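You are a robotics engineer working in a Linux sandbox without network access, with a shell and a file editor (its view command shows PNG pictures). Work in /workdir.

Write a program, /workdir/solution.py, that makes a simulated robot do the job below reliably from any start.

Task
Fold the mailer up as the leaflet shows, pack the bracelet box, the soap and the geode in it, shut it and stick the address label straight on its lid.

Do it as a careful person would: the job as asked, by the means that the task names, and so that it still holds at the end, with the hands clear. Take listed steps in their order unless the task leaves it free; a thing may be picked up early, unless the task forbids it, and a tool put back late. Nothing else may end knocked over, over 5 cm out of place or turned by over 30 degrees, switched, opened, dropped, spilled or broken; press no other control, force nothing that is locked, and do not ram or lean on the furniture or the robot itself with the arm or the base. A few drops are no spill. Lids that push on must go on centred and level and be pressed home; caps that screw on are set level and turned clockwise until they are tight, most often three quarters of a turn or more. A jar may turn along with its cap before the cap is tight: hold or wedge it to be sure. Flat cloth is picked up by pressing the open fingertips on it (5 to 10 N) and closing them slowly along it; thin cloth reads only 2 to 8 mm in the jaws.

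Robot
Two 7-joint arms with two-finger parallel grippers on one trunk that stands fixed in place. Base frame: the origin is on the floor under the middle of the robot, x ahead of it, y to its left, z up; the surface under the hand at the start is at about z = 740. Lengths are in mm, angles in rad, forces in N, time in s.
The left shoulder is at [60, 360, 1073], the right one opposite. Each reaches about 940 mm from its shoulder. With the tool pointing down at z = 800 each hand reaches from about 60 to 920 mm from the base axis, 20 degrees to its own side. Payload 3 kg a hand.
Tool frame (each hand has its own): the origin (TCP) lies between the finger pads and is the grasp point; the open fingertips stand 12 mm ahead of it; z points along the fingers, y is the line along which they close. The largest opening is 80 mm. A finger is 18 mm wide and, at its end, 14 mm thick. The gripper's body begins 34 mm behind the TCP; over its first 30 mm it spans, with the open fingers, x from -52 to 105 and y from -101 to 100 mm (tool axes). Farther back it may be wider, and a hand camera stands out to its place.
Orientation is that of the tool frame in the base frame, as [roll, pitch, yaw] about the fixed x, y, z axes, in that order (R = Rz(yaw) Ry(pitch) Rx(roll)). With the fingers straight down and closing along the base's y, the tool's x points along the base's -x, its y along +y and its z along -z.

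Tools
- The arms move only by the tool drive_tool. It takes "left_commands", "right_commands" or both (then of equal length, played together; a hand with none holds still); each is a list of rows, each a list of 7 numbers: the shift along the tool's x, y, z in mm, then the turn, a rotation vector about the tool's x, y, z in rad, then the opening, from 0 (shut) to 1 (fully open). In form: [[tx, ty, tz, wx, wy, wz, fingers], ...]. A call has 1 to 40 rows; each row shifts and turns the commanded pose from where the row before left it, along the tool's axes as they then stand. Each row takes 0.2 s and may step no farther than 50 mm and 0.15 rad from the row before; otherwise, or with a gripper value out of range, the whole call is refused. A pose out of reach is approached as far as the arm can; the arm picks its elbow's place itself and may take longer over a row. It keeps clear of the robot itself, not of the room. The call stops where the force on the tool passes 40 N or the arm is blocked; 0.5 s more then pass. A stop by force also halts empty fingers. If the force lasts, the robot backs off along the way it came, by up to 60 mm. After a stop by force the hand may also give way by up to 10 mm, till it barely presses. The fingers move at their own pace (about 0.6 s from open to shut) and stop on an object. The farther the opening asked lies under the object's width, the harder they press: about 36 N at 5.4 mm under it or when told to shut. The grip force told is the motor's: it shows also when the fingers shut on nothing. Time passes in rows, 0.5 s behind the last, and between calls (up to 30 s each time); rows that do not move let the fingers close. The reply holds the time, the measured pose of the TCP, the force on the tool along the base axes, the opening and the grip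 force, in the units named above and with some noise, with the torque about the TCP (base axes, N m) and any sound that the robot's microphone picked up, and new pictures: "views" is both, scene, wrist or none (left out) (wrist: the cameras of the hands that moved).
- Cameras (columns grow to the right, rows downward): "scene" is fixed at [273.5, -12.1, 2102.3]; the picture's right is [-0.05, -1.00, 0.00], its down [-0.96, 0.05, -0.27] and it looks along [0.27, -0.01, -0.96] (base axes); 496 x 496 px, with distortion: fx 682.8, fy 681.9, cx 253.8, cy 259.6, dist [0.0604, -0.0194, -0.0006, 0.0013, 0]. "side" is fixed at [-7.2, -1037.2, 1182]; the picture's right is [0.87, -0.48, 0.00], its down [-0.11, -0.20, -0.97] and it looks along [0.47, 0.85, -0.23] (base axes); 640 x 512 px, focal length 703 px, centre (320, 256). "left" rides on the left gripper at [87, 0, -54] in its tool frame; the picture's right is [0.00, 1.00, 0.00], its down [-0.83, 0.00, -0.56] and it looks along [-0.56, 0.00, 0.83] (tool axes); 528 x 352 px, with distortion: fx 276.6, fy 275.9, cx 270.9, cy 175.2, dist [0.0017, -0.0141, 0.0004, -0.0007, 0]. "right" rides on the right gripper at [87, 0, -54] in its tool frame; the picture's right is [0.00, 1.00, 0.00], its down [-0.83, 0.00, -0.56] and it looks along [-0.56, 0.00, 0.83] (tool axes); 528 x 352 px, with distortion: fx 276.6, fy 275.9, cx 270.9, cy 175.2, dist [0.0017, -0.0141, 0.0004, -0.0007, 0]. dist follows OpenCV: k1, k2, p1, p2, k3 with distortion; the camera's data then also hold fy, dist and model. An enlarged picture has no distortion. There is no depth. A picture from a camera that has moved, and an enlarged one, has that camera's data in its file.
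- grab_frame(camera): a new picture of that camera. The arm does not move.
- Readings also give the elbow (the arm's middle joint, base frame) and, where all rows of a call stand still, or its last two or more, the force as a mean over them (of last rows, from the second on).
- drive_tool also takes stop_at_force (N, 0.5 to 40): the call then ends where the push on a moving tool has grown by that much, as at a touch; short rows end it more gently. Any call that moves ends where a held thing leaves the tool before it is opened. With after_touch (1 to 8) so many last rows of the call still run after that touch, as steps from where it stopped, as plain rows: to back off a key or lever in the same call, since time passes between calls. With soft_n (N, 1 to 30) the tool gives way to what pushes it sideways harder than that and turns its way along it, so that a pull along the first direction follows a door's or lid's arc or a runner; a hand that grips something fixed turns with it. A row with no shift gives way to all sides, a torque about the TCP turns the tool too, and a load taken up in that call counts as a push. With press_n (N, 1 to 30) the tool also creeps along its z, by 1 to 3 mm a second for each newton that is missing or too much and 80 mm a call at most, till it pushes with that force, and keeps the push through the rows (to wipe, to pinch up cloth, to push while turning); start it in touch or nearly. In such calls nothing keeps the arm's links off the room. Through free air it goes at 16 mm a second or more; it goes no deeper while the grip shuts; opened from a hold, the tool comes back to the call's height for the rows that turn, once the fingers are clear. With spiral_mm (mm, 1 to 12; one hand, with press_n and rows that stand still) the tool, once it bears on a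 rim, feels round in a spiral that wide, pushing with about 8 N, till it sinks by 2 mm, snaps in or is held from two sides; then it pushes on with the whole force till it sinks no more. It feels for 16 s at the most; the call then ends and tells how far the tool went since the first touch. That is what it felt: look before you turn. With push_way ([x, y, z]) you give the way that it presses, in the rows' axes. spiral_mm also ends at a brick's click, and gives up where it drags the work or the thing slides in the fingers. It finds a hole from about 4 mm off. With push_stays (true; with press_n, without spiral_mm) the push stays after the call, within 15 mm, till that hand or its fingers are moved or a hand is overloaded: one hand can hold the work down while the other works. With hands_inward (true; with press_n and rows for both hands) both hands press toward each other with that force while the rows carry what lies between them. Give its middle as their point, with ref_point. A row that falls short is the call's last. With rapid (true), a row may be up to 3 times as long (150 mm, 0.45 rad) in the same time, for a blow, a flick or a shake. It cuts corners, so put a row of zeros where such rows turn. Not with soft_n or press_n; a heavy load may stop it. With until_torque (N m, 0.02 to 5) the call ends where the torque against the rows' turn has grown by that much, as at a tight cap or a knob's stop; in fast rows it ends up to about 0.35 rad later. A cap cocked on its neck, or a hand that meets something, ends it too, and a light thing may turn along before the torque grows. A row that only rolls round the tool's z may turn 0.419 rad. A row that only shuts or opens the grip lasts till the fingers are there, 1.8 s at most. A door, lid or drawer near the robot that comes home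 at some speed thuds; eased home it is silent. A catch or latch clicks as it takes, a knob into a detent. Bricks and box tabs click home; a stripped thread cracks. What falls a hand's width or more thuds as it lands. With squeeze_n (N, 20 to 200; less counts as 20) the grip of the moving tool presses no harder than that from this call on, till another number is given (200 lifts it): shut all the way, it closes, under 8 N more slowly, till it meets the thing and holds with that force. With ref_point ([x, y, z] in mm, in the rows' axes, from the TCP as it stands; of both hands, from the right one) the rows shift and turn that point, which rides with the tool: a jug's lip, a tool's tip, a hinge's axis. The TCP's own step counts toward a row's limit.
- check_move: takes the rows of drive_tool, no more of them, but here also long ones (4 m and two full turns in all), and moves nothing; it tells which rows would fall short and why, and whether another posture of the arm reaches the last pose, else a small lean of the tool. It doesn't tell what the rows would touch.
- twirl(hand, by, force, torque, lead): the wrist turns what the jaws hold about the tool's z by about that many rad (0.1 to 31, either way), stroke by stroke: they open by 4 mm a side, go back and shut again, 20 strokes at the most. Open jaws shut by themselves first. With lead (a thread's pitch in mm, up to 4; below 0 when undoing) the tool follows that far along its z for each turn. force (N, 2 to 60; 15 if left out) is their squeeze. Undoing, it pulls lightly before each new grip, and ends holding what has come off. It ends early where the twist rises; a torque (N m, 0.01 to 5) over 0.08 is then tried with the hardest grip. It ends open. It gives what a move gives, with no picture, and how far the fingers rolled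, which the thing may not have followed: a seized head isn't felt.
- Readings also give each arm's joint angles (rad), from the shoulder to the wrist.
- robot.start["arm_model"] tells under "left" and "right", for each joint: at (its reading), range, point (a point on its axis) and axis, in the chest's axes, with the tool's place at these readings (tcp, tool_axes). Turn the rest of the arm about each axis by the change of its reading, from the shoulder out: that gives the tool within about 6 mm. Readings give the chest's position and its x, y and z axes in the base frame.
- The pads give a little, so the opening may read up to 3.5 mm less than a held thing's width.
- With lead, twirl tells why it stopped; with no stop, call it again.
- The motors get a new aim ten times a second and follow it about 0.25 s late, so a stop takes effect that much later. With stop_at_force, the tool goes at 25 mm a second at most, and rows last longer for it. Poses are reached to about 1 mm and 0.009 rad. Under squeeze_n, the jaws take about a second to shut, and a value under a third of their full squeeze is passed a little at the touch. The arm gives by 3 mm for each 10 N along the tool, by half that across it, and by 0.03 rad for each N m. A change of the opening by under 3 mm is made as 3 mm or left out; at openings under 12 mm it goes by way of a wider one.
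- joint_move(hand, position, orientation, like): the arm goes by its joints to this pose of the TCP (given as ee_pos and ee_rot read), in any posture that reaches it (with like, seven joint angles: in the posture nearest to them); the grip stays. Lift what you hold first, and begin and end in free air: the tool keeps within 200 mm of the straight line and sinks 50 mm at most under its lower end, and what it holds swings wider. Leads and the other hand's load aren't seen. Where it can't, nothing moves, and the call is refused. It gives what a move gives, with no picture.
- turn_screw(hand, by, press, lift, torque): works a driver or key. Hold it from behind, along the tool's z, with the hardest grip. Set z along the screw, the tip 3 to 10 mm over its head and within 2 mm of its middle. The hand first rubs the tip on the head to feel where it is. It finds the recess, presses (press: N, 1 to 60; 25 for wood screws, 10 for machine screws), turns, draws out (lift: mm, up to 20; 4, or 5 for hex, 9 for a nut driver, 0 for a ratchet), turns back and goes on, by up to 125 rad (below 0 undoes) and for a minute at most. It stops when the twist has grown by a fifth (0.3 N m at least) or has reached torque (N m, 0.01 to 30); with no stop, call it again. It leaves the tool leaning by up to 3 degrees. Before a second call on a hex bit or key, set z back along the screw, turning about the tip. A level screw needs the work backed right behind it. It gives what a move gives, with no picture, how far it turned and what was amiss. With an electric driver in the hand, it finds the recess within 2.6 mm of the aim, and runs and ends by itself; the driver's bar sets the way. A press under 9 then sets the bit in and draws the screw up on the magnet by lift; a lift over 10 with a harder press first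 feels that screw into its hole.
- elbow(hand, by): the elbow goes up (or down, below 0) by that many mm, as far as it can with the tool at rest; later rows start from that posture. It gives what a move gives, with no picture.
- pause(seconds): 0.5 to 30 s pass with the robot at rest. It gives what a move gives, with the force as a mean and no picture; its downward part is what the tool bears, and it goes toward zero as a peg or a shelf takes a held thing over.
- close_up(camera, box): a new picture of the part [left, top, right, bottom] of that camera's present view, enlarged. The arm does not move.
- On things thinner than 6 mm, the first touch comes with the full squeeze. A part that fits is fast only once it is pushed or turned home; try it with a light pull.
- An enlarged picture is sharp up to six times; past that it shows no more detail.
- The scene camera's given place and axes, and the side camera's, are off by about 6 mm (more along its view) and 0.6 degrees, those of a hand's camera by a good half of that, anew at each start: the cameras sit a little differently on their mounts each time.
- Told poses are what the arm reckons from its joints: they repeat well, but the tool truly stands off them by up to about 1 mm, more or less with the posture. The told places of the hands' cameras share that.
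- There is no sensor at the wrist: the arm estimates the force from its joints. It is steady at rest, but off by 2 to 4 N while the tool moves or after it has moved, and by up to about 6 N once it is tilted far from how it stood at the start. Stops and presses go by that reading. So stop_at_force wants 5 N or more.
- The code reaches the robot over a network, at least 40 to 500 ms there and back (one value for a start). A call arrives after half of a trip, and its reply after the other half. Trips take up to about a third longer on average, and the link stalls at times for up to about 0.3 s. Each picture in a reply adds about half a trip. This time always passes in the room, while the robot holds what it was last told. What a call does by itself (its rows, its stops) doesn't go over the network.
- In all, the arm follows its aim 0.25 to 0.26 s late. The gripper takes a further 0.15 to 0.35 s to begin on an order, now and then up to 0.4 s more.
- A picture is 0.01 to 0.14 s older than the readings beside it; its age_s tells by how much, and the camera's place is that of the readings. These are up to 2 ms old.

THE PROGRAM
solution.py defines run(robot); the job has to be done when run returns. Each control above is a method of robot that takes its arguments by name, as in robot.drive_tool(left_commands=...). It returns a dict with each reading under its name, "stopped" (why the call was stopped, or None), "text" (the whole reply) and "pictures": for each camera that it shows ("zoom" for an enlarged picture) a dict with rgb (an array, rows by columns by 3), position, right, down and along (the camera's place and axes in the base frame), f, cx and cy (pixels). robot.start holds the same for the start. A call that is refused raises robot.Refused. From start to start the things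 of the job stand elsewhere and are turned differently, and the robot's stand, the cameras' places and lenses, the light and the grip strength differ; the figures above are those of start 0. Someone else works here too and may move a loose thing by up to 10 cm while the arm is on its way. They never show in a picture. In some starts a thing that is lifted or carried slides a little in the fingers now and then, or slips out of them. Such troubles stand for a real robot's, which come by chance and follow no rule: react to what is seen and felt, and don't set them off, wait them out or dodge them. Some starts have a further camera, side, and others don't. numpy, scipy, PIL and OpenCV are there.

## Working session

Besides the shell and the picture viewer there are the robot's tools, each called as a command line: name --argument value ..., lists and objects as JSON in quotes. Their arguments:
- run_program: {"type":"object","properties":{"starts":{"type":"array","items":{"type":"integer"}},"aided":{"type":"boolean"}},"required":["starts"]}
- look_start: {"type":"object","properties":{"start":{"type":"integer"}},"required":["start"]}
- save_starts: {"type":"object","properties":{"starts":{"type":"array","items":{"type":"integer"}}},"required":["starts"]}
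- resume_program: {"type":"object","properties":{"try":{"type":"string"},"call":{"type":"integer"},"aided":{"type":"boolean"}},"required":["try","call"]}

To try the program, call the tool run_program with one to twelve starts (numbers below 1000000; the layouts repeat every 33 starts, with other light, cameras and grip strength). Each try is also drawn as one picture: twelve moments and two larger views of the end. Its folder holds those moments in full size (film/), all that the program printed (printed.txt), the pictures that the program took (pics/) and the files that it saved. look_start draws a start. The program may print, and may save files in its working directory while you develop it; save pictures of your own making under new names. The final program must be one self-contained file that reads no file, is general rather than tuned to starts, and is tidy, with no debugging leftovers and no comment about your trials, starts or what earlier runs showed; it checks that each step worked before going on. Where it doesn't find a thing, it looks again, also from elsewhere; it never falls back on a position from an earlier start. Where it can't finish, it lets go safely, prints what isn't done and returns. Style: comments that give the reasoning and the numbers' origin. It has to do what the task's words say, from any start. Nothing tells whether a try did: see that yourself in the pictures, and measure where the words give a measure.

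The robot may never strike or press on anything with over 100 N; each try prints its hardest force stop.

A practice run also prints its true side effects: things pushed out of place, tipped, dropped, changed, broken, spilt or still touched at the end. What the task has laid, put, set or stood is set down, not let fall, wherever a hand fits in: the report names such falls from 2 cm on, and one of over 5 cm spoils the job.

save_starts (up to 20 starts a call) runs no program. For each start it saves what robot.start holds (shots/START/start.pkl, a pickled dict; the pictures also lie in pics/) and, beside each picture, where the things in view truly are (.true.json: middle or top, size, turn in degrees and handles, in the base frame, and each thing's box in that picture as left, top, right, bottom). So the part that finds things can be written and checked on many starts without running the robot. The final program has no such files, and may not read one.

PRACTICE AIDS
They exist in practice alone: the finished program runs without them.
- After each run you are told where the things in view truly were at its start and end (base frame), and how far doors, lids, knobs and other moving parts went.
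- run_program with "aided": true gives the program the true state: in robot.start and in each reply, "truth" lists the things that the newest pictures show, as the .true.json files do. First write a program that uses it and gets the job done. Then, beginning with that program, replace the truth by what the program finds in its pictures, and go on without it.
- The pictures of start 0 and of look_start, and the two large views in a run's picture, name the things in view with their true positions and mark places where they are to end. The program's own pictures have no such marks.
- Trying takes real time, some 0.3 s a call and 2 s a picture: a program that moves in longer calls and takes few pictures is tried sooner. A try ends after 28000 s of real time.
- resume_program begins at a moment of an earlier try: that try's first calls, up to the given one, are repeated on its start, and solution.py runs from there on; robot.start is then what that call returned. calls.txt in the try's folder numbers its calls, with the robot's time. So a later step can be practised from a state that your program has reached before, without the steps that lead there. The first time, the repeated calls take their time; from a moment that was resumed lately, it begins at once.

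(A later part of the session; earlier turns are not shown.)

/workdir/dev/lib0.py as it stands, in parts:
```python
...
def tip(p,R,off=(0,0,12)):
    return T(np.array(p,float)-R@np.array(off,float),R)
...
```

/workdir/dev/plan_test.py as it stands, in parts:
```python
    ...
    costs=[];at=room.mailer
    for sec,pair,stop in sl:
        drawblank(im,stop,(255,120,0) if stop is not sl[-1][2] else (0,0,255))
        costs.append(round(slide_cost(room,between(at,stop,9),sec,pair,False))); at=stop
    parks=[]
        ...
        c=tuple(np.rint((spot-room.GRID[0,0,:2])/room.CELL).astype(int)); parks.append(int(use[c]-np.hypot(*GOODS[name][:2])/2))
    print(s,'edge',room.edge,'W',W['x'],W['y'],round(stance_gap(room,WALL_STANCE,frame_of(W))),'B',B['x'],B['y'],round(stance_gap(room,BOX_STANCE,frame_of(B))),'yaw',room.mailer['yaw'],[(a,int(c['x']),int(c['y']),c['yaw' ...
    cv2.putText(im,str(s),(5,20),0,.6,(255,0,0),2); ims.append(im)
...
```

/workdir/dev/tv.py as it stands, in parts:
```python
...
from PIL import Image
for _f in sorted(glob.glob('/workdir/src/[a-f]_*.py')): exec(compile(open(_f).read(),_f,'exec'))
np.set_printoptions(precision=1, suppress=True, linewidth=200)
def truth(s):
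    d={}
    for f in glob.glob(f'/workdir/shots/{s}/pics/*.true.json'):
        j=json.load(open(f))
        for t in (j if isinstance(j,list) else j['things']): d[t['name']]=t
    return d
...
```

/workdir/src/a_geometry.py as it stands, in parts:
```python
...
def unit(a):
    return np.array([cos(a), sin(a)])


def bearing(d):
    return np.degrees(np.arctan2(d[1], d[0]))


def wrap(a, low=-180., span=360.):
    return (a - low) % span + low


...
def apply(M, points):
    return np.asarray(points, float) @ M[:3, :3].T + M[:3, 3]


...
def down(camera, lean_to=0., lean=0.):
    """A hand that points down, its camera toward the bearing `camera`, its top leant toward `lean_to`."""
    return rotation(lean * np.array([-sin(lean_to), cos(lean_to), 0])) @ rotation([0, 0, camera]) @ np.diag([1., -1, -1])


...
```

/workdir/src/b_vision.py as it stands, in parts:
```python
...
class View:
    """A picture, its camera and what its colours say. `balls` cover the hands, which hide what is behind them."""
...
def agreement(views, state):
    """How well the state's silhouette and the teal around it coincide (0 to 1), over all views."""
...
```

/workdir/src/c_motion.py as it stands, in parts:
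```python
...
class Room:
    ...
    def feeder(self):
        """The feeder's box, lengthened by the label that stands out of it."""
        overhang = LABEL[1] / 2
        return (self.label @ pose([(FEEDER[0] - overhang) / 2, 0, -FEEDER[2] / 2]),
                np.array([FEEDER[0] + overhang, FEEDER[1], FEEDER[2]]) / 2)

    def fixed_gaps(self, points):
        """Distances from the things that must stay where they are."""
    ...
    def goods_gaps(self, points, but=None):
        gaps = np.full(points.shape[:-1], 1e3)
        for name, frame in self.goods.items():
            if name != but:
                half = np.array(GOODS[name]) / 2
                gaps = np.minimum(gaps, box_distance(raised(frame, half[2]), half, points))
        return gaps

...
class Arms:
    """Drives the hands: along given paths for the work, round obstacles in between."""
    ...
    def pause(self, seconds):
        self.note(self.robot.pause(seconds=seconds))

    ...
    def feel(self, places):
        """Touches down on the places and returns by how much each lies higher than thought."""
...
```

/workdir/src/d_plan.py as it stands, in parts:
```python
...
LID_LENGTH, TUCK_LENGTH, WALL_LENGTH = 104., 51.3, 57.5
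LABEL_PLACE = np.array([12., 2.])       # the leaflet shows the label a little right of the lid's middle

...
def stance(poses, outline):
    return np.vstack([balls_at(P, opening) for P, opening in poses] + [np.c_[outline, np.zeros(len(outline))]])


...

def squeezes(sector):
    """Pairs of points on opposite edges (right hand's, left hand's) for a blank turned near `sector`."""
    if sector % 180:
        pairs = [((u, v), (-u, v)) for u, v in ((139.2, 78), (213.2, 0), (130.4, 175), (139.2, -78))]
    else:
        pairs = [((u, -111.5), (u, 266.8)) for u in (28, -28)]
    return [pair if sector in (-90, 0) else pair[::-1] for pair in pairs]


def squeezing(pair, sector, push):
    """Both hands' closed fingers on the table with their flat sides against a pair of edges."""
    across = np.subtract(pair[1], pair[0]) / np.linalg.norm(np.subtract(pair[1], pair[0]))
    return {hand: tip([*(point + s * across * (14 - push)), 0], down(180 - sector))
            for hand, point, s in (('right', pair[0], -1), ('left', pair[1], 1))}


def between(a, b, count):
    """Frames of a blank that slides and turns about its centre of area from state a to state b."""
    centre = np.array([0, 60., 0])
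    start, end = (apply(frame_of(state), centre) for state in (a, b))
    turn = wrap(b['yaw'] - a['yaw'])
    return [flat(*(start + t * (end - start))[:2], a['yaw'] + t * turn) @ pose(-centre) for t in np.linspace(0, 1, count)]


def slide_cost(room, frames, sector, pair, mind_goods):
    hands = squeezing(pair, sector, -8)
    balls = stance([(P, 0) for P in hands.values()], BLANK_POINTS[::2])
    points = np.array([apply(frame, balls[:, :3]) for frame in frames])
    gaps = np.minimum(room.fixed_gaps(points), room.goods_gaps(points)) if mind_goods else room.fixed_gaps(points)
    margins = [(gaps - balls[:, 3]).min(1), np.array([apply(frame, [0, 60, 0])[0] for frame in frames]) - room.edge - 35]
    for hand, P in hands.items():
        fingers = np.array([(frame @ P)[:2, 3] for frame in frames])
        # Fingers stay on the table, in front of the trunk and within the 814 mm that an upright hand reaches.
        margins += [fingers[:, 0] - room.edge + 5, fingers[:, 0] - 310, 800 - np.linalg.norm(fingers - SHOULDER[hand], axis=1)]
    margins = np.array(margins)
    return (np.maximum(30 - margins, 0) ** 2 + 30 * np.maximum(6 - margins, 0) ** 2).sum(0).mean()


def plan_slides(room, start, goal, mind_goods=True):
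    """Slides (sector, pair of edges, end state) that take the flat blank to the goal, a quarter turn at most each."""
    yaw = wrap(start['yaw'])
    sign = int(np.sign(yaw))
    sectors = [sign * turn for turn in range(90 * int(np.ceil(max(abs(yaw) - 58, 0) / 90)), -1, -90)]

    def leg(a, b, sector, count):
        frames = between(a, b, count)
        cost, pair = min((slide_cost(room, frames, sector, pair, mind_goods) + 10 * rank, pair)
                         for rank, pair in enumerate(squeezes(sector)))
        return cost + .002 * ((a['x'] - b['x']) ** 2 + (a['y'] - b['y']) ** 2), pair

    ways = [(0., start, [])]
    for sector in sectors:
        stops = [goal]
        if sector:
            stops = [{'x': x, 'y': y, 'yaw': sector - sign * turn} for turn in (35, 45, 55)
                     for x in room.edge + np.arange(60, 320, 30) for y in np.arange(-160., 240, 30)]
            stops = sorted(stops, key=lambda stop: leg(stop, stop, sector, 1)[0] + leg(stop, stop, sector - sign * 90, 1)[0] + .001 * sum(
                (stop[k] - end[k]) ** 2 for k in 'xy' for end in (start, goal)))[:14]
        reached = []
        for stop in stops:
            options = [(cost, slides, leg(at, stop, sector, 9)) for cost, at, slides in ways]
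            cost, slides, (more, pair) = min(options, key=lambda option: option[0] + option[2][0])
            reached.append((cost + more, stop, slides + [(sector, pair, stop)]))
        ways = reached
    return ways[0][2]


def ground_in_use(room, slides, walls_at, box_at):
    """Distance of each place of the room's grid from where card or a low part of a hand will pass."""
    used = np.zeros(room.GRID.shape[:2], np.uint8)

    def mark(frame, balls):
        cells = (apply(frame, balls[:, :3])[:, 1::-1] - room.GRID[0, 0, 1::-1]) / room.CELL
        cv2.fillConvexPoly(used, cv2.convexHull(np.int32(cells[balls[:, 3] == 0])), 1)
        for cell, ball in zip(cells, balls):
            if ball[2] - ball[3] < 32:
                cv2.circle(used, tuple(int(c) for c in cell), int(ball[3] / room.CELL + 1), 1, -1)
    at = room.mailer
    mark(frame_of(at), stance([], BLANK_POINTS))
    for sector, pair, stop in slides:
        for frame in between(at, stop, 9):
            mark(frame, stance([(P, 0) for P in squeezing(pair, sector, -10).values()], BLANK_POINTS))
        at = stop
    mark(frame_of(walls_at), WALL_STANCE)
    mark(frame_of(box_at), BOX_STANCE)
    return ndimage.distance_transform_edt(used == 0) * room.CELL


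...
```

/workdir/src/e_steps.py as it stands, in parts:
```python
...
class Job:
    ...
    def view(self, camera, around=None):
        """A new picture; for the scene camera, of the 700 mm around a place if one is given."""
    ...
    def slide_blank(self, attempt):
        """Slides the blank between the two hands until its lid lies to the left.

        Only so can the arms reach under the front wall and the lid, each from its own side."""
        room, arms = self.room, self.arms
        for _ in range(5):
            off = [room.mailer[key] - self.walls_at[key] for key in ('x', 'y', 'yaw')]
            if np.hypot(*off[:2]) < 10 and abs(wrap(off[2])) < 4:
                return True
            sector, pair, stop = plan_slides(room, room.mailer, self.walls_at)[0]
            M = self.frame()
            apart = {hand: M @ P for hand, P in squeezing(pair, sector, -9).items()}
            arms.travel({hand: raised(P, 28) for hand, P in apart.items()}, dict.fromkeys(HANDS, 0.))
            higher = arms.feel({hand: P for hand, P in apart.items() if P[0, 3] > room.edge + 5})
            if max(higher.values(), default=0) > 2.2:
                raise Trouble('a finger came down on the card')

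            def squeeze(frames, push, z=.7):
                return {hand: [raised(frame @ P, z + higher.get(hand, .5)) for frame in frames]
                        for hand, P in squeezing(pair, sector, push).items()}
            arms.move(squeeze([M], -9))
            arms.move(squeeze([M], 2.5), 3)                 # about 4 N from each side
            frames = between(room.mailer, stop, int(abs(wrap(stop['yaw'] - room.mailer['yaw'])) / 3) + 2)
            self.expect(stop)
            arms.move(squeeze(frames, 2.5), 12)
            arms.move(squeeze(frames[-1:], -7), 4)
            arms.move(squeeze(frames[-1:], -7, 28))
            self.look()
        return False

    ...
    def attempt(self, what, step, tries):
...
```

View /tmp/m.png

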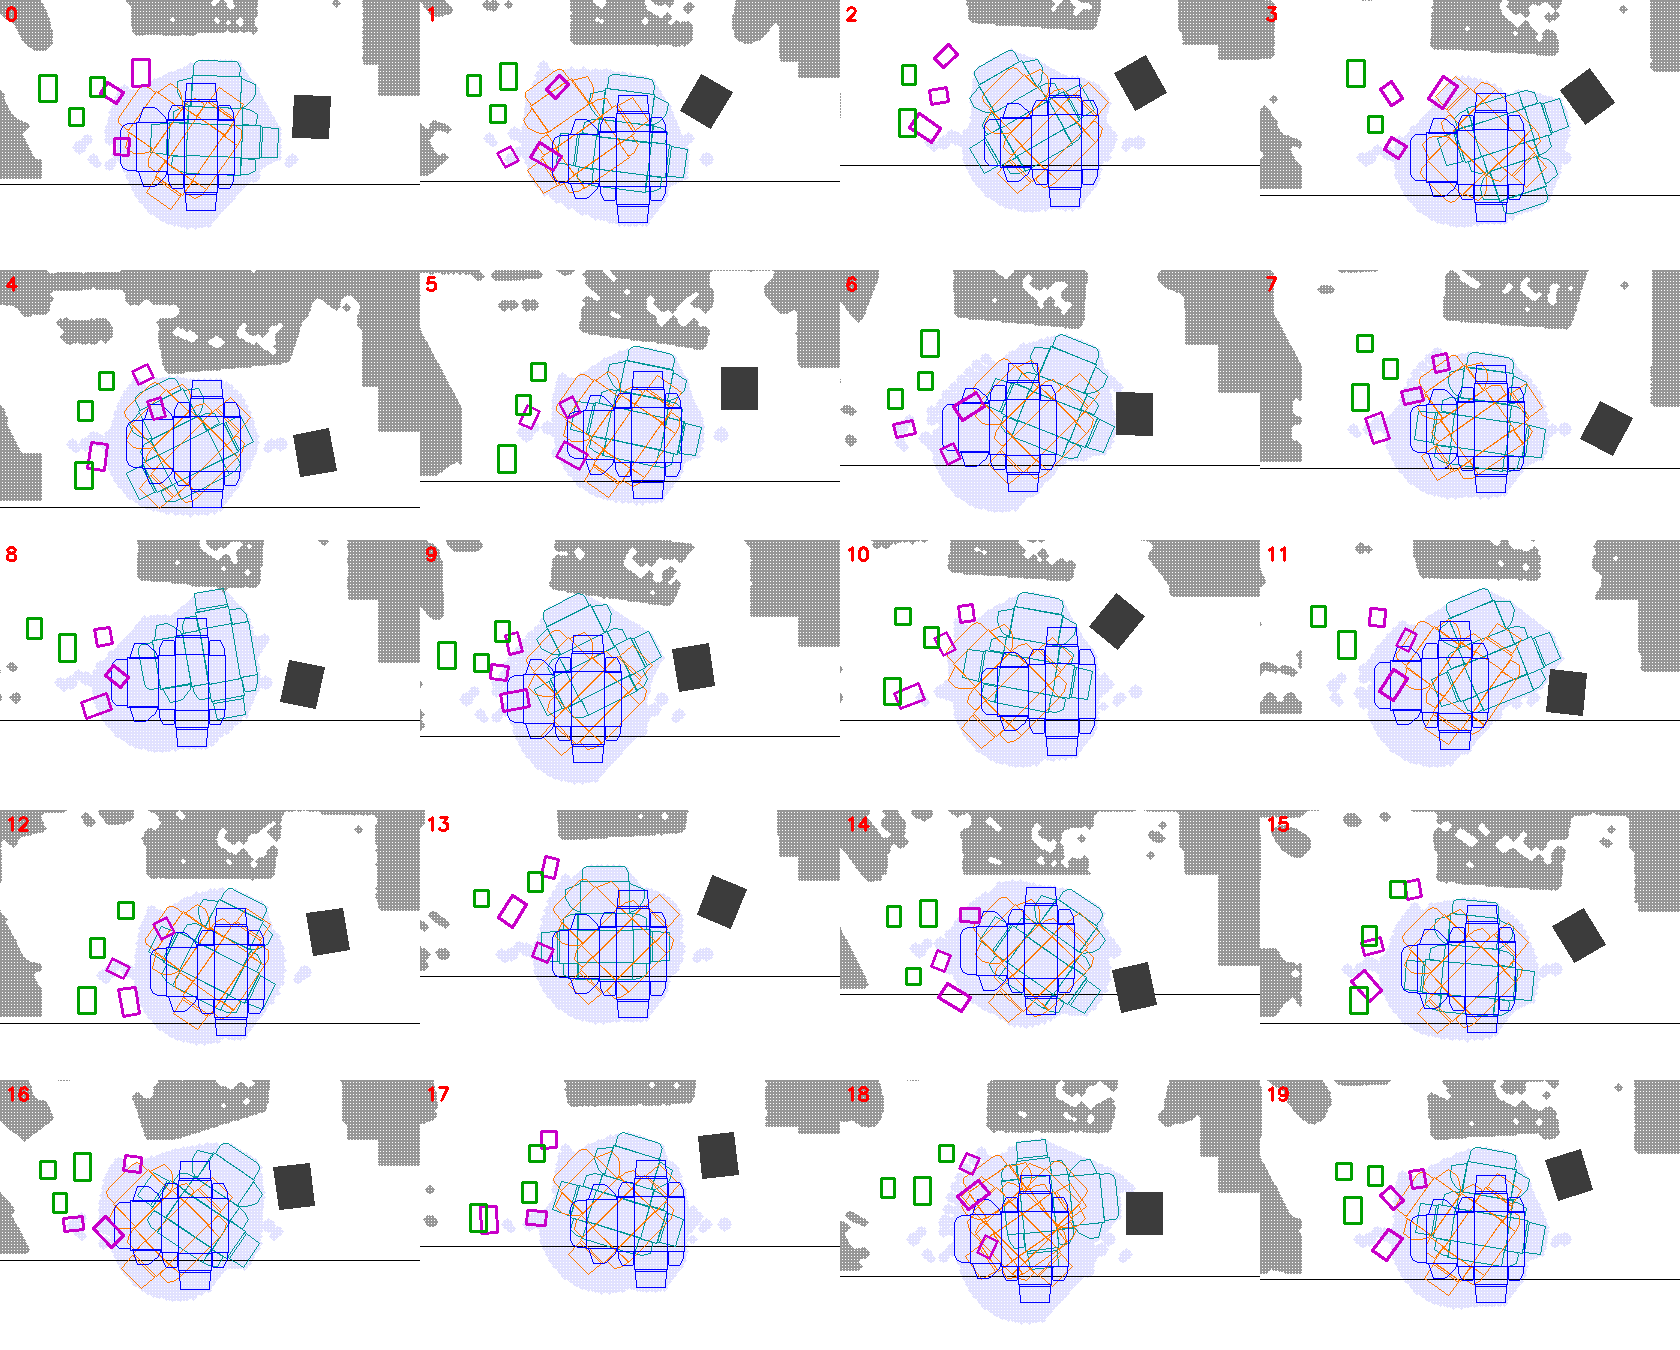

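```bash
cd /workdir && python3 - <<'EOF'
p='src/d_plan.py'; s=open(p).read()
old=s[s.index("def squeezes(sector):"):s.index("def between(a, b, count):")]
new='''def squeezes(sector):
    """Pairs of points on opposite edges (right hand's, left hand's) for a blank turned near `sector`."""
    if sector % 180:
        pairs = [((u, v), (-u, v)) for u, v in ((139.2, 78), (213.2, 0), (130.4, 175), (139.2, -78))]
    else:
        pairs = [((s * a, -111.5), (s * b, v)) for a, b, v in ((28, 28, 266.8), (50, 106, 202)) for s in SIDE]
    return [pair if sector in (-90, 0) else pair[::-1] for pair in pairs]


def squeezing(pair, push):
    """Both hands' poses with a finger's flat side on the table against each of a pair of edges.

    The right hand reaches over the card with open jaws and uses its outer finger: that keeps its body off the feeder."""
    across = bearing(np.subtract(pair[1], pair[0]))
    return {'right': tip([*(pair[0] + push * unit(across)), 0], down(across + 90, across + 180, 4.5), y=-40),
            'left': tip([*(pair[1] - push * unit(across)), 0], down(across + 90), y=-14)}


def squeeze_stance(pair):
    return stance([(P, SQUEEZE_JAWS[hand]) for hand, P in squeezing(pair, -9).items()], BLANK_POINTS[::2])


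'''
s=s.replace(old,new)
old=s[s.index("def slide_cost("):s.index("def plan_slides(")]
new='''def slide_cost(room, frames, pair, mind_goods):
    balls = squeeze_stance(pair)
    points = np.array([apply(frame, balls[:, :3]) for frame in frames])
    gaps = np.minimum(room.fixed_gaps(points), room.goods_gaps(points)) if mind_goods else room.fixed_gaps(points)
    margins = [(gaps - balls[:, 3]).min(1), np.array([apply(frame, [0, 60, 0])[0] for frame in frames]) - room.edge - 35]
    for (hand, P), point in zip(squeezing(pair, -9).items(), pair):
        finger = np.array([apply(frame, [*point, 0])[0] for frame in frames])
        middle = np.array([(frame @ P)[:2, 3] for frame in frames])
        # Fingers stay on the table, in front of the trunk and within the 814 mm that an upright hand reaches.
        margins += [finger - room.edge + 5, middle[:, 0] - 310, 800 - np.linalg.norm(middle - SHOULDER[hand], axis=1)]
    margins = np.array(margins)
    return (np.maximum(30 - margins, 0) ** 2 + 30 * np.maximum(6 - margins, 0) ** 2).sum(0).mean()


'''
s=s.replace(old,new)
s=s.replace("slide_cost(room, frames, sector, pair, mind_goods) + 10 * rank","slide_cost(room, frames, pair, mind_goods) + 10 * rank")
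s=s.replace('''"""Slides (sector, pair of edges, end state) that''','''"""Slides (pair of edges, end state) that''')
s=s.replace("slides + [(sector, pair, stop)]","slides + [(pair, stop)]")
s=s.replace("for sector, pair, stop in slides:","for pair, stop in slides:")
s=s.replace("mark(frame, stance([(P, 0) for P in squeezing(pair, sector, -10).values()], BLANK_POINTS))","mark(frame, squeeze_stance(pair))")
s=s.replace("LABEL_PLACE = np","SQUEEZE_JAWS = {'left': 0., 'right': 80.}\nLABEL_PLACE = np")
open(p,'w').write(s)
p='src/e_steps.py'; s=open(p).read()
s=s.replace("sector, pair, stop = plan_slides","pair, stop = plan_slides")
s=s.replace("squeezing(pair, sector, -9)","squeezing(pair, -9)").replace("squeezing(pair, sector, push)","squeezing(pair, push)")
s=s.replace("""apart.items()}, dict.fromkeys(HANDS, 0.))
            higher = arms.feel({hand: P for hand, P in apart.items() if P[0, 3] > room.edge + 5})""","""apart.items()}, SQUEEZE_JAWS)
            higher = arms.feel({hand: apart[hand] for hand, point in zip(apart, pair) if apply(M, [*point, 0])[0] > room.edge + 15})""")
open(p,'w').write(s)
p='dev/plan_test.py'; s=open(p).read()
s=s.replace("for sec,pair,stop in sl:","for pair,stop in sl:").replace("sl[-1][2]","sl[-1][1]").replace("9),sec,pair,False","9),pair,False")
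s=s.replace("[(a,int(c['x']),int(c['y']),c['yaw']) for a,b,c in sl[:-1]]","[(b[0],int(c['x']),int(c['y']),c['yaw']) for b,c in sl]")
open(p,'w').write(s)
EOF
cat > /tmp/t.py <<'EOF'
exec(open('/workdir/dev/tv.py').read())
for h,P in squeezing(((139.2,78),(-139.2,78)),0).items():
    o=SQUEEZE_JAWS[h]
    print(h,P[:3,3],P[:3,0],apply(P,[[0,o/2,12],[0,o/2+14,12],[0,-o/2,12],[0,-o/2-14,12]]))
EOF
python3 /tmp/t.py; python3 dev/plan_test.py 0 1 6 8 14 18 19 3
```

```text
right [100.3  78.   15.1] [-0. -1. -0.] [[ 59.4  78.    6.3]
 [ 45.5  78.    7.4]
 [139.2  78.    0. ]
 [153.2  78.   -1.1]]
left [-153.2   78.    12. ] [-0. -1.  0.] [[-153.2   78.     0. ]
 [-167.2   78.     0. ]
 [-153.2   78.     0. ]
 [-139.2   78.     0. ]]
0 edge 435.0 W 560.0 30.0 50 B 520.0 60.0 47 yaw -92.0 [((139.2, 78), 585, 20, -55), ((-28, -111.5), 560, 30, 0.0)] [0, 0] park [30, 30, 144] t 0.0 1.2
1 edge 445.0 W 520.0 -10.0 45 B 590.0 140.0 25 yaw -97.0 [((139.2, 78), 535, 50, -45), ((28, -111.5), 520, -10, 0.0)] [4, 0] park [30, 56, 136] t 0.0 1.2
6 edge 400.0 W 525.0 90.0 48 B 475.0 170.0 21 yaw -112.0 [((139.2, -78), 550, 80, -55), ((-28, -111.5), 525, 90, 0.0)] [110, 0] park [30, 31, 143] t 0.1 1.2
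8 edge 450.0 W 575.0 60.0 44 B 575.0 170.0 28 yaw 10.0 [((-28, -111.5), 575, 60, 0.0)] [68] park [30, 146] t 0.0 0.0
14 edge 435.0 W 580.0 30.0 44 B 590.0 120.0 30 yaw -125.0 [((139.2, 78), 555, 80, -35), ((-28, -111.5), 580, 30, 0.0)] [29, 0] park [31, 30, 100] t 0.1 1.2
18 edge 395.0 W 520.0 50.0 44 B 470.0 80.0 41 yaw -174.0 [((-106, 202), 575, 50, -145), ((139.2, 78), 545, 50, -55), ((-28, -111.5), 520, 50, 0.0)] [2, 0, 0] park [30, 30, 108] t 0.1 3.1
19 edge 385.0 W 520.0 -70.0 52 B 520.0 40.0 50 yaw -100.0 [((139.2, 78), 535, -40, -55), ((-28, -111.5), 520, -70, 0.0)] [0, 0] park [30, 32, 140] t 0.1 1.3
3 edge 400.0 W 525.0 -70.0 112 B 525.0 30.0 81 yaw 108.0 [((-139.2, 78), 610, -100, 35), ((-28, -111.5), 525, -70, 0.0)] [1, 0] park [33, 197] t 0.1 1.3
```

```bash
cd /workdir && python3 - <<'EOF'
p='src/d_plan.py'; s=open(p).read()
s=s.replace("unit(across)), 0], down(across + 90, across + 180, 4.5), y=-40)","unit(across)), .7], down(across + 90, across + 180, 3), y=-40)")
open(p,'w').write(s)
p='src/e_steps.py'; s=open(p).read()
s=s.replace("def squeeze(frames, push, z=.7):","def squeeze(frames, push, z=.5):")
open(p,'w').write(s)
EOF
head -12 runs/061_start17/calls.txt | cut -c1-200; ls runs/061_start17 runs/061_start17/pics | head -40; sed -n 1,60p dev/lib0.py | cut -c1-170; df -h /workdir | tail -1; du -sh runs
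```

```text
1 4.0 s drive_tool
2 6.1 s drive_tool
3 7.4 s drive_tool
4 9.2 s drive_tool
5 13.4 s drive_tool
6 14.8 s drive_tool
7 16.0 s drive_tool
8 16.2 s close_up
9 20.3 s drive_tool
10 22.3 s drive_tool
11 23.6 s drive_tool
12 25.4 s drive_tool
runs/061_start17:
calls.txt
film
film.png
pics
printed.txt
solution.py

runs/061_start17/pics:
553_right.json
553_right.png
556_zoom.json
556_zoom.png
558_zoom.json
558_zoom.png
560_zoom.json
560_zoom.png
562_zoom.json
562_zoom.png
564_zoom.json
564_zoom.png
567_zoom.json
567_zoom.png
569_zoom.json
569_zoom.png
571_zoom.json
571_zoom.png
574_zoom.json
574_zoom.png
576_zoom.json
576_zoom.png
579_zoom.json
579_zoom.png
581_zoom.json
581_zoom.png
583_zoom.json
583_zoom.png
585_zoom.json
585_zoom.png
588_zoom.json
import numpy as np, time, os, sys
from scipy.spatial.transform import Rotation as Rot
np.set_printoptions(precision=1, suppress=True, linewidth=200)
def T(p, R):
    M=np.eye(4); M[:3,:3]=R; M[:3,3]=p; return M
def Rz(a): return Rot.from_euler('z',a,degrees=True).as_matrix()
def Ry(a): return Rot.from_euler('y',a,degrees=True).as_matrix()
def Rx(a): return Rot.from_euler('x',a,degrees=True).as_matrix()
DOWN=np.diag([-1.,1,-1])
class Bot:
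    def __init__(s, robot):
        s.r=robot; s.last=robot.start
        s.open={h:robot.start[h+'_opening']/80 for h in ('left','right')}
        s.truth={}
        s.cmd={h:s.pose(h) for h in ('left','right')}
        s.note(robot.start)
    def note(s,r):
        s.last={**s.last,**r}
        for t in r.get('truth') or []: s.truth[t['name']]=t
        return r
    def pose(s,h):
        return T(s.last[h+'_ee_pos'], Rot.from_euler('xyz',s.last[h+'_ee_rot']).as_matrix())
    def rows(s,A,B,n,o):
        out=[]; rv=Rot.from_matrix(A[:3,:3].T@B[:3,:3]).as_rotvec()/n
        d=(B[:3,3]-A[:3,3])/n; R=A[:3,:3]
        for i in range(n):
            out.append([*map(float,R.T@d),*map(float,rv),float(np.clip(o,0,1))]); R=R@Rot.from_rotvec(rv).as_matrix()
        return out
    def go(s,left=None,right=None,step=40,rstep=0.12,lo=None,ro=None,**kw):
        paths={h:(p if isinstance(p,list) else [p]) for h,p in (('left',left),('right',right)) if p is not None}
        if lo is not None: s.open['left']=lo/80
        if ro is not None: s.open['right']=ro/80
        cur={h:s.cmd[h] for h in paths}; rows={h:[] for h in paths}
        for i in range(max(len(p) for p in paths.values())):
            n=1; nxt={h:p[min(i,len(p)-1)] for h,p in paths.items()}
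            for h in paths:
                n=max(n,int(np.ceil(np.linalg.norm(nxt[h][:3,3]-cur[h][:3,3])/step)),int(np.ceil(Rot.from_matrix(cur[h][:3,:3].T@nxt[h][:3,:3]).magnitude()/rstep)))
            for h in paths: rows[h]+=s.rows(cur[h],nxt[h],n,s.open[h])
            cur=nxt
        N=len(next(iter(rows.values())))
        for k in range(0,N,40):
            r=s.note(s.r.drive_tool(**{h+'_commands':rows[h][k:k+40] for h in rows},**kw))
            if r['stopped']: print('STOP',r['stopped'][:70]); break
        extra=[l for l in r['text'].split('\n') if not l.startswith(('stops so far','time','left_','right_','chest','left joints','right joints'))]
        if extra and not r['stopped']: print('TXT',' / '.join(extra)[:300])
        for h in paths: s.cmd[h]=s.pose(h) if r['stopped'] or 'press_n' in kw else cur[h]
        return r
    def pic(s,c): return s.note(s.r.grab_frame(camera=c))['pictures'][c]
    def zoom(s,c,box): return s.note(s.r.close_up(camera=c,box=[float(b) for b in box]))['pictures']['zoom']
    def say(s,tag=''):
        r=s.last
        print(tag,'t',r['time'],*[f"| {h[0]} {np.array(r[h+'_ee_pos'])} F {np.array(r[h+'_force'])} o {r[h+'_opening']}" for h in ('left','right')])
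    def angles(s):
        print('   ', ', '.join(f"{t['name'][7:]} {t['now']:.0f}" for t in s.last.get('truth') or [] if 'now' in t), [ (t['centre'],t['yaw'],t.get('tilt')) for t in s.last
def project(pic,P):
    d=np.asarray(P,float)-pic['position']; z=d@np.array(pic['along']); x=d@np.array(pic['right'])/z; y=d@np.array(pic['down'])/z
    k=pic.get('dist')
    if k is not None:
        r2=x*x+y*y; g=1+k[0]*r2+k[1]*r2*r2+k[4]*r2**3
        x,y=x*g+2*k[2]*x*y+k[3]*(r2+2*x*x), y*g+k[2]*(r2+2*y*y)+2*k[3]*x*y
/dev/vda        252G  2.1G   80G   3% /
608M	runs
```

```bash
cd /workdir && cat > dev/z_dev.py <<'EOF'


# ======== development wrapper (not part of the final program)
import pickle, sys, time, traceback, base64
np.set_printoptions(precision=1, suppress=True, linewidth=250)
LOG = open('log.txt', 'w', buffering=1)
TN = {'front': 'front wall', 'back': 'back wall', 'lid': 'lid', 'tuck': 'tuck flap'}
for _s in ('left ', 'right '):
    TN.update({_s + a: _s + b for a, b in (('back ear', 'back ear'), ('front ear', 'front ear'), ('wing', 'lid wing'), ('outer', 'outer wall'), ('top', 'wall top'), ('inner', 'inner wall'))})
SHORT = {n: (n[0].upper() if ' ' not in n else n[0] + ''.join(w[0] for w in n.split()[1:])) for n in TN}


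def log(*a):
    print(*a, file=LOG)


class Spy:
    def __init__(self, robot):
        self._r, self.start, self.Refused = robot, robot.start, robot.Refused
        self.n, self.truth, self.t, self.fresh = FIRST_CALL, {}, 0, set()
        self.take(robot.start)

    def take(self, r):
        if r.get('truth'):
            self.fresh = {t['name'] for t in r['truth']}
        for t in r.get('truth') or []:
            self.truth[t['name']] = t

    def state(self):
        m = self.truth.get('mailer')
        if not m:
            return None
        st = {'x': m['centre'][0], 'y': m['centre'][1], 'yaw': m['yaw']}
        st.update({n: self.truth['mailer ' + t]['now'] for n, t in TN.items() if 'mailer ' + t in self.truth})
        return st

    def __getattr__(self, name):
        def call(**kw):
            where = '>'.join(f'{f.name}:{f.lineno}' for f in traceback.extract_stack()[:-1] if f.name in Job.__dict__ and f.name not in ('attempt', 'view'))
            via = [f.name for f in traceback.extract_stack()[:-1] if f.name in Arms.__dict__][:1]
            r = getattr(self._r, name)(**kw)
            self.n += 1
            self.take(r)
            self.t = r.get('time', self.t)
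            if name in ('grab_frame', 'close_up'):
                log(self.n, name, kw['camera'])
                return r
            hands = [h for h in HANDS if h + '_commands' in kw or kw.get('hand') == h]
            rows = max([len(kw[h + '_commands']) for h in hands if h + '_commands' in kw] or [0])
            heard = [l for l in r['text'].splitlines() if l.startswith('heard')]
            log(self.n, f'{self.t:.0f}s', where, *via, rows or name, *[
                f"|{h[0]} {np.array(r[h + '_ee_pos'])} F{np.rint(r[h + '_force']).astype(int)} o{r[h + '_opening']:.1f}" for h in (hands or HANDS)],
                *heard, *(['STOP', r['stopped'][:90]] if r['stopped'] else []))
            if TRACE and any(k in where for k in TRACE) and hands:
                self.n += 1
                self.take(self._r.grab_frame(camera='scene'))
                log(self.n, '      true', fmt(self.state()))
            return r
        return call


def fmt(st, other=None):
    if st is None:
        return '-'
    return ' '.join(f"{SHORT.get(k, k)}={v:.0f}" + (f"({wrap(v - other[k]):+.1f})" if other and k in other and abs(wrap(v - other[k])) > (.9 if k in ('x', 'y', 'yaw') else 2.5) else '')
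                    for k, v in st.items() if abs(v) > .6 or k in ('x', 'y', 'yaw') or other and abs(other.get(k, 0)) > 2.5)


SPY = None
_follow, _view_init, _measure = follow, View.__init__, measure_good


def view_init(self, picture, camera, balls):
    _view_init(self, picture, camera, balls)
    self.meta = dict(n=SPY.n, camera=camera.name, balls=balls, error=camera.error.copy(), gain=camera.gain)


View.__init__ = view_init


def follow(views, guesses, spread):
    t0 = time.process_time()
    st = _follow(views, guesses, spread)
    tr = SPY.state()
    pickle.dump(dict(views=[v.meta for v in views], guesses=guesses, spread=spread, truth=tr, found=st, fresh=SPY.fresh), open(f'look_{SPY.n}.pkl', 'wb'))
    log('   LOOK', fmt(st and {**dict.fromkeys(['x', 'y', 'yaw', *TN], 0.), **st}, tr), '' if st else 'FAILED true: ' + fmt(tr), f'[{time.process_time() - t0:.1f}s', f'{agreement(views, st):.2f}]' if st else ']')
    return st


def measure_good(view, name, near, floor=TABLE):
    g = _measure(view, name, near, floor)
    t = SPY.truth.get(name)
    if view.meta['n'] == SPY.n:
        pickle.dump(dict(view=view.meta, name=name, near=near, floor=floor, truth=t), open(f'good_{SPY.n}.pkl', 'wb'))
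        log('   GOOD', name, None if g is None else (g[:2, 3], round(bearing(g[:, 0]))), t and (t['centre'], t['yaw'], t['tilt']))
    return g


def run(robot):
    global SPY
    SPY = spy = Spy(robot)
    first = 0
    if STATE:
        spy.start = spy.pause(seconds=.5)
    job = Job(spy)
    if STATE:
        saved = pickle.loads(base64.b64decode(STATE))
        first = saved['index']
        job.room.__dict__.update(saved['room'])
        if job.room.clutter is not None:
            job.room.clutter = ndimage.distance_transform_edt(~np.unpackbits(job.room.clutter)[:job.room.GRID[..., 0].size].reshape(job.room.GRID.shape[:2]).astype(bool)) * job.room.CELL
        for name, d in saved['cameras'].items():
            job.cameras[name].__dict__.update(d)
        job.__dict__.update(saved['job'])
        job.arms.jaws, job.arms.load = saved['jaws'], saved['load']
        job.overview = job.view('scene')
    steps = job.steps()
    t0 = time.time()
    for index, (what, step, tries) in enumerate(steps):
        if index < first:
            continue
        if index > LAST_STEP:
            break
        room = dict(job.room.__dict__)
        if room['clutter'] is not None:
            room['clutter'] = np.packbits(room['clutter'] == 0)
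        pickle.dump(dict(index=index, call=spy.n, room=room, cameras={n: c.__dict__ for n, c in job.cameras.items()}, jaws=job.arms.jaws, load=job.arms.load,
                         job={k: v for k, v in job.__dict__.items() if k not in ('robot', 'room', 'arms', 'cameras', 'overview')}), open(f'state_{index}.pkl', 'wb'))
        log(f'==== {index} {what} (from call {spy.n}, {spy.t:.0f} s, real {time.time() - t0:.0f} s)')

        def logged(attempt):
            try:
                ok = step(attempt)
            except Trouble as t:
                log('   TROUBLE', t)
                raise
            log('   RESULT', ok)
            return ok
        try:
            ok = job.attempt(what, logged, min(tries, MAX_TRIES))
        except Exception:
            print(traceback.format_exc()[-900:])
            log(traceback.format_exc())
            return
        if index == 0 and ok:
            log('   SURVEY', fmt(job.room.mailer, spy.state()), 'edge', job.room.edge, job.walls_at, job.box_at, {n: c.error for n, c in job.cameras.items()})
            log('   ', {n: (g[:2, 3], round(bearing(g[:, 0])), spy.truth.get(n, {}).get('centre'), spy.truth.get(n, {}).get('yaw')) for n, g in job.room.goods.items()},
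                job.room.label[:3, 3], bearing(job.room.label[:, 0]), spy.truth.get('address label'))
        if not ok:
            print('FAILED at', index, what)
            break
    else:
        print('ALL DONE')
    print(f'{spy.n} calls, {spy.t:.0f} s, real {time.time() - t0:.0f} s')
EOF
cat > dev/build.py <<'EOF'
"""build.py [final] | [run=NNN step=K] [last=K] [tries=N] [trace=a,b]"""
import sys,glob,pickle,base64
src=''.join(open(f).read()+'\n' for f in sorted(glob.glob('/workdir/src/[a-f]_*.py')))
import re
src=re.sub(r'\n{4,}','\n\n\n',src).rstrip()+'\n'
if 'final' not in sys.argv:
    a=dict(x.split('=') for x in sys.argv[1:])
    state,first='',0
    if 'run' in a:
        d=glob.glob(f"/workdir/runs/{a['run']}_*")[0]
        raw=open(f"{d}/state_{a['step']}.pkl",'rb').read(); first=pickle.loads(raw)['call']; state=base64.b64encode(raw).decode()
        print('resume',d.split('/')[-1],first)
    src+=f"\nFIRST_CALL={first}\nLAST_STEP={a.get('last',99)}\nMAX_TRIES={a.get('tries',9)}\nTRACE={[t for t in a.get('trace','').split(',') if t]}\nSTATE={state!r}\n"+open('/workdir/dev/z_dev.py').read()
compile(src,'solution.py','exec')
open('/workdir/solution.py','w').write(src)
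EOF
python3 dev/build.py last=2 tries=2
```

```text
(no output)
```

run_program --starts '[6]' --aided true

```text
start 6: the program ran to its end; ended at 31 s after 20 calls; force stops 2, the hardest at 49 N; side effects: none; picture: runs/062_start6/film.png
truly, at the start (base frame, mm): mailer middle [565.0, 2.0, 741.0], turned -112.0 degrees; bracelet box middle [594.0, 269.0, 749.0], turned 32.0 degrees; mailer inside top [568.0, 1.0, 743.0], turned -112.0 degrees; soap middle [520.0, 485.0, 749.0], turned -167.0 degrees; geode middle [437.0, 333.0, 749.0], turned -65.0 degrees; address label middle [523.0, -281.0, 815.0], turned -91.0 degrees; mailer right outer wall middle [519.0, -111.0, 741.0], turned to -0.0 degrees (shut 90.0, open 0.0); mailer right wall top middle [507.0, -141.0, 741.0], turned to 0.0 degrees (shut 90.0, open 0.0); mailer right inner wall middle [495.0, -171.0, 741.0], turned to 0.0 degrees (shut 90.0, open 0.0); mailer left front ear middle [532.0, 138.0, 741.0], turned to -0.0 degrees (shut 90.0, open 0.0); mailer right back ear middle [598.0, -134.0, 741.0], turned to 0.0 degrees (shut 90.0, open 0.0); mailer right front ear middle [446.0, -72.0, 741.0], turned to -0.0 degrees (shut 90.0, open 0.0); label feeder middle [583.0, -283.0, 777.0], turned -91.0 degrees; mailer left inner wall middle [635.0, 175.0, 741.0], turned to 0.0 degrees (shut 90.0, open 0.0); mailer back wall middle [642.0, -29.0, 741.0], turned to -0.0 degrees (shut 90.0, open 0.0); mailer front wall middle [488.0, 33.0, 741.0], turned to 0.0 degrees (shut 90.0, open 0.0)
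truly, at the end (base frame, mm): mailer middle [565.0, 2.0, 741.0], turned -112.0 degrees; bracelet box middle [594.0, 269.0, 749.0], turned 32.0 degrees; mailer inside top [568.0, 1.0, 743.0], turned -112.0 degrees; soap middle [520.0, 485.0, 749.0], turned -167.0 degrees; geode middle [437.0, 333.0, 749.0], turned -65.0 degrees; address label middle [523.0, -281.0, 815.0], turned -91.0 degrees; mailer left front ear middle [532.0, 138.0, 741.0], turned to -0.0 degrees (shut 90.0, open 0.0); mailer left outer wall middle [611.0, 116.0, 741.0], turned to -0.0 degrees (shut 90.0, open 0.0); mailer left wall top middle [623.0, 146.0, 741.0], turned to 0.0 degrees (shut 90.0, open 0.0); mailer left inner wall middle [635.0, 175.0, 741.0], turned to 0.0 degrees (shut 90.0, open 0.0); mailer front wall middle [488.0, 33.0, 741.0], turned to 0.0 degrees (shut 90.0, open 0.0); mailer left back ear middle [683.0, 77.0, 741.0], turned to 0.0 degrees (shut 90.0, open 0.0); mailer right outer wall middle [519.0, -111.0, 741.0], turned to -0.0 degrees (shut 90.0, open 0.0); mailer right front ear middle [446.0, -72.0, 741.0], turned to -0.0 degrees (shut 90.0, open 0.0); mailer back wall middle [642.0, -29.0, 741.0], turned to -0.0 degrees (shut 90.0, open 0.0); mailer right wall top middle [507.0, -141.0, 741.0], turned to 0.0 degrees (shut 90.0, open 0.0)
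truly, parts that move: mailer right outer wall turns from 90 (shut) to 0 (open) degrees: -0 at the start, -0 to -0 on the way, -0 at the end; mailer right wall top turns from 90 (shut) to 0 (open) degrees: 0 at the start, 0 to 0 on the way, 0 at the end; mailer right inner wall turns from 90 (shut) to 0 (open) degrees: 0 at the start, 0 to 0 on the way, 0 at the end; mailer left front ear turns from 90 (shut) to 0 (open) degrees: -0 at the start, -0 to -0 on the way, -0 at the end; mailer right back ear turns from 90 (shut) to 0 (open) degrees: 0 at the start, 0 to 0 on the way, 0 at the end; mailer right front ear turns from 90 (shut) to 0 (open) degrees: -0 at the start, -0 to -0 on the way, -0 at the end; mailer left inner wall turns from 90 (shut) to 0 (open) degrees: 0 at the start, 0 to 0 on the way, 0 at the end; mailer back wall turns from 90 (shut) to 0 (open) degrees: -0 at the start, -0 to -0 on the way, -0 at the end
find the things: stopped in row 19 (right hand): the force on the tool passed its limit at 49 N (the readings are from after the stop) (hand on the other arm); the commanded pose is now the measured one
find the things: stopped in row 19 (right hand): the force on the tool passed its limit at 47 N (the readings are from after the stop) (hand on the other arm); the commanded pose is now the measured one
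FAILED at 0 find the things
20 calls, 31 s, real 21 s
```

```bash
cd /workdir && cat runs/062_start6/log.txt | cut -c1-220; ls runs/062_start6 runs/062_start6/pics runs/062_start6/film
```

```text
==== 0 find the things (from call 0, 0 s, real 0 s)
1 2s survey:1126>scan:1111 travel 8 |l [ 430.4  329.2 1072.2] F[1 0 0] o80.0 |r [ 429.8 -329.9 1072.3] F[0 2 2] o80.0
2 grab_frame scene
3 grab_frame left
4 grab_frame right
5 6s survey:1135>stand_by:1090 travel 12 |l [ 531.1   -3.5 1099.8] F[1 0 1] o80.0
6 grab_frame left
7 9s survey:1135>stand_by:1090 travel 11 |l [ 527.4  121.1 1077.1] F[ 0 -1  0] o80.0
8 grab_frame left
9 15s survey:1135>stand_by:1090 travel 19 |r [ 533.1   -2.5 1096.1] F[1 1 1] o80.0 STOP stopped in row 19 (right hand): the force on the tool passed its limit at 49 N (the readin
   TROUBLE stopped in row 19 (right hand): the force on the tool passed its limit at 49 N (the readings are from after the stop) (hand on the other arm); the commanded pose is now the measured one
10 16s recover:1736 withdraw pause |l [ 535.9  138.6 1077.1] F[ 0  0 -1] o80.0 |r [ 532.5   -2.8 1097. ] F[-1  2  0] o80.0
11 19s survey:1126>scan:1111 travel 11 |l [ 429.9  329.6 1072.4] F[1 0 0] o80.0 |r [ 429.8 -329.3 1072. ] F[0 1 1] o80.0
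12 grab_frame scene
13 grab_frame left
14 grab_frame right
15 23s survey:1135>stand_by:1090 travel 12 |l [ 531.1   -4.1 1100.4] F[ 1  1 -1] o80.0
16 grab_frame left
17 26s survey:1135>stand_by:1090 travel 11 |l [ 526.6  121.7 1076.8] F[1 0 1] o80.0
18 grab_frame left
19 30s survey:1135>stand_by:1090 travel 19 |r [ 531.5   -1.4 1096.8] F[-1  0  0] o80.0 STOP stopped in row 19 (right hand): the force on the tool passed its limit at 47 N (the readin
   TROUBLE stopped in row 19 (right hand): the force on the tool passed its limit at 47 N (the readings are from after the stop) (hand on the other arm); the commanded pose is now the measured one
20 31s recover:1736 withdraw pause |l [ 535.4  138.2 1076. ] F[0 0 0] o80.0 |r [ 531.2   -2.7 1097. ] F[0 2 0] o80.0
runs/062_start6:
calls.txt
film
film.png
log.txt
pics
printed.txt
solution.py
state_0.pkl

runs/062_start6/film:
00_0s.png
01_2s.png
02_2s.png
03_9s.png
04_15s.png
05_15s.png
06_19s.png
07_19s.png
08_26s.png
09_31s.png
10_31s.png
11_31s.png

runs/062_start6/pics:
000_left.json
000_left.png
000_right.json
000_right.png
000_scene.json
000_scene.png
000_side.json
000_side.png
002_scene.json
002_scene.png
003_left.json
003_left.png
004_right.json
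004_right.png
006_left.json
006_left.png
009_left.json
009_left.png
014_scene.json
014_scene.png
015_left.json
015_left.png
016_right.json
016_right.png
018_left.json
018_left.png
021_left.json
021_left.png
```

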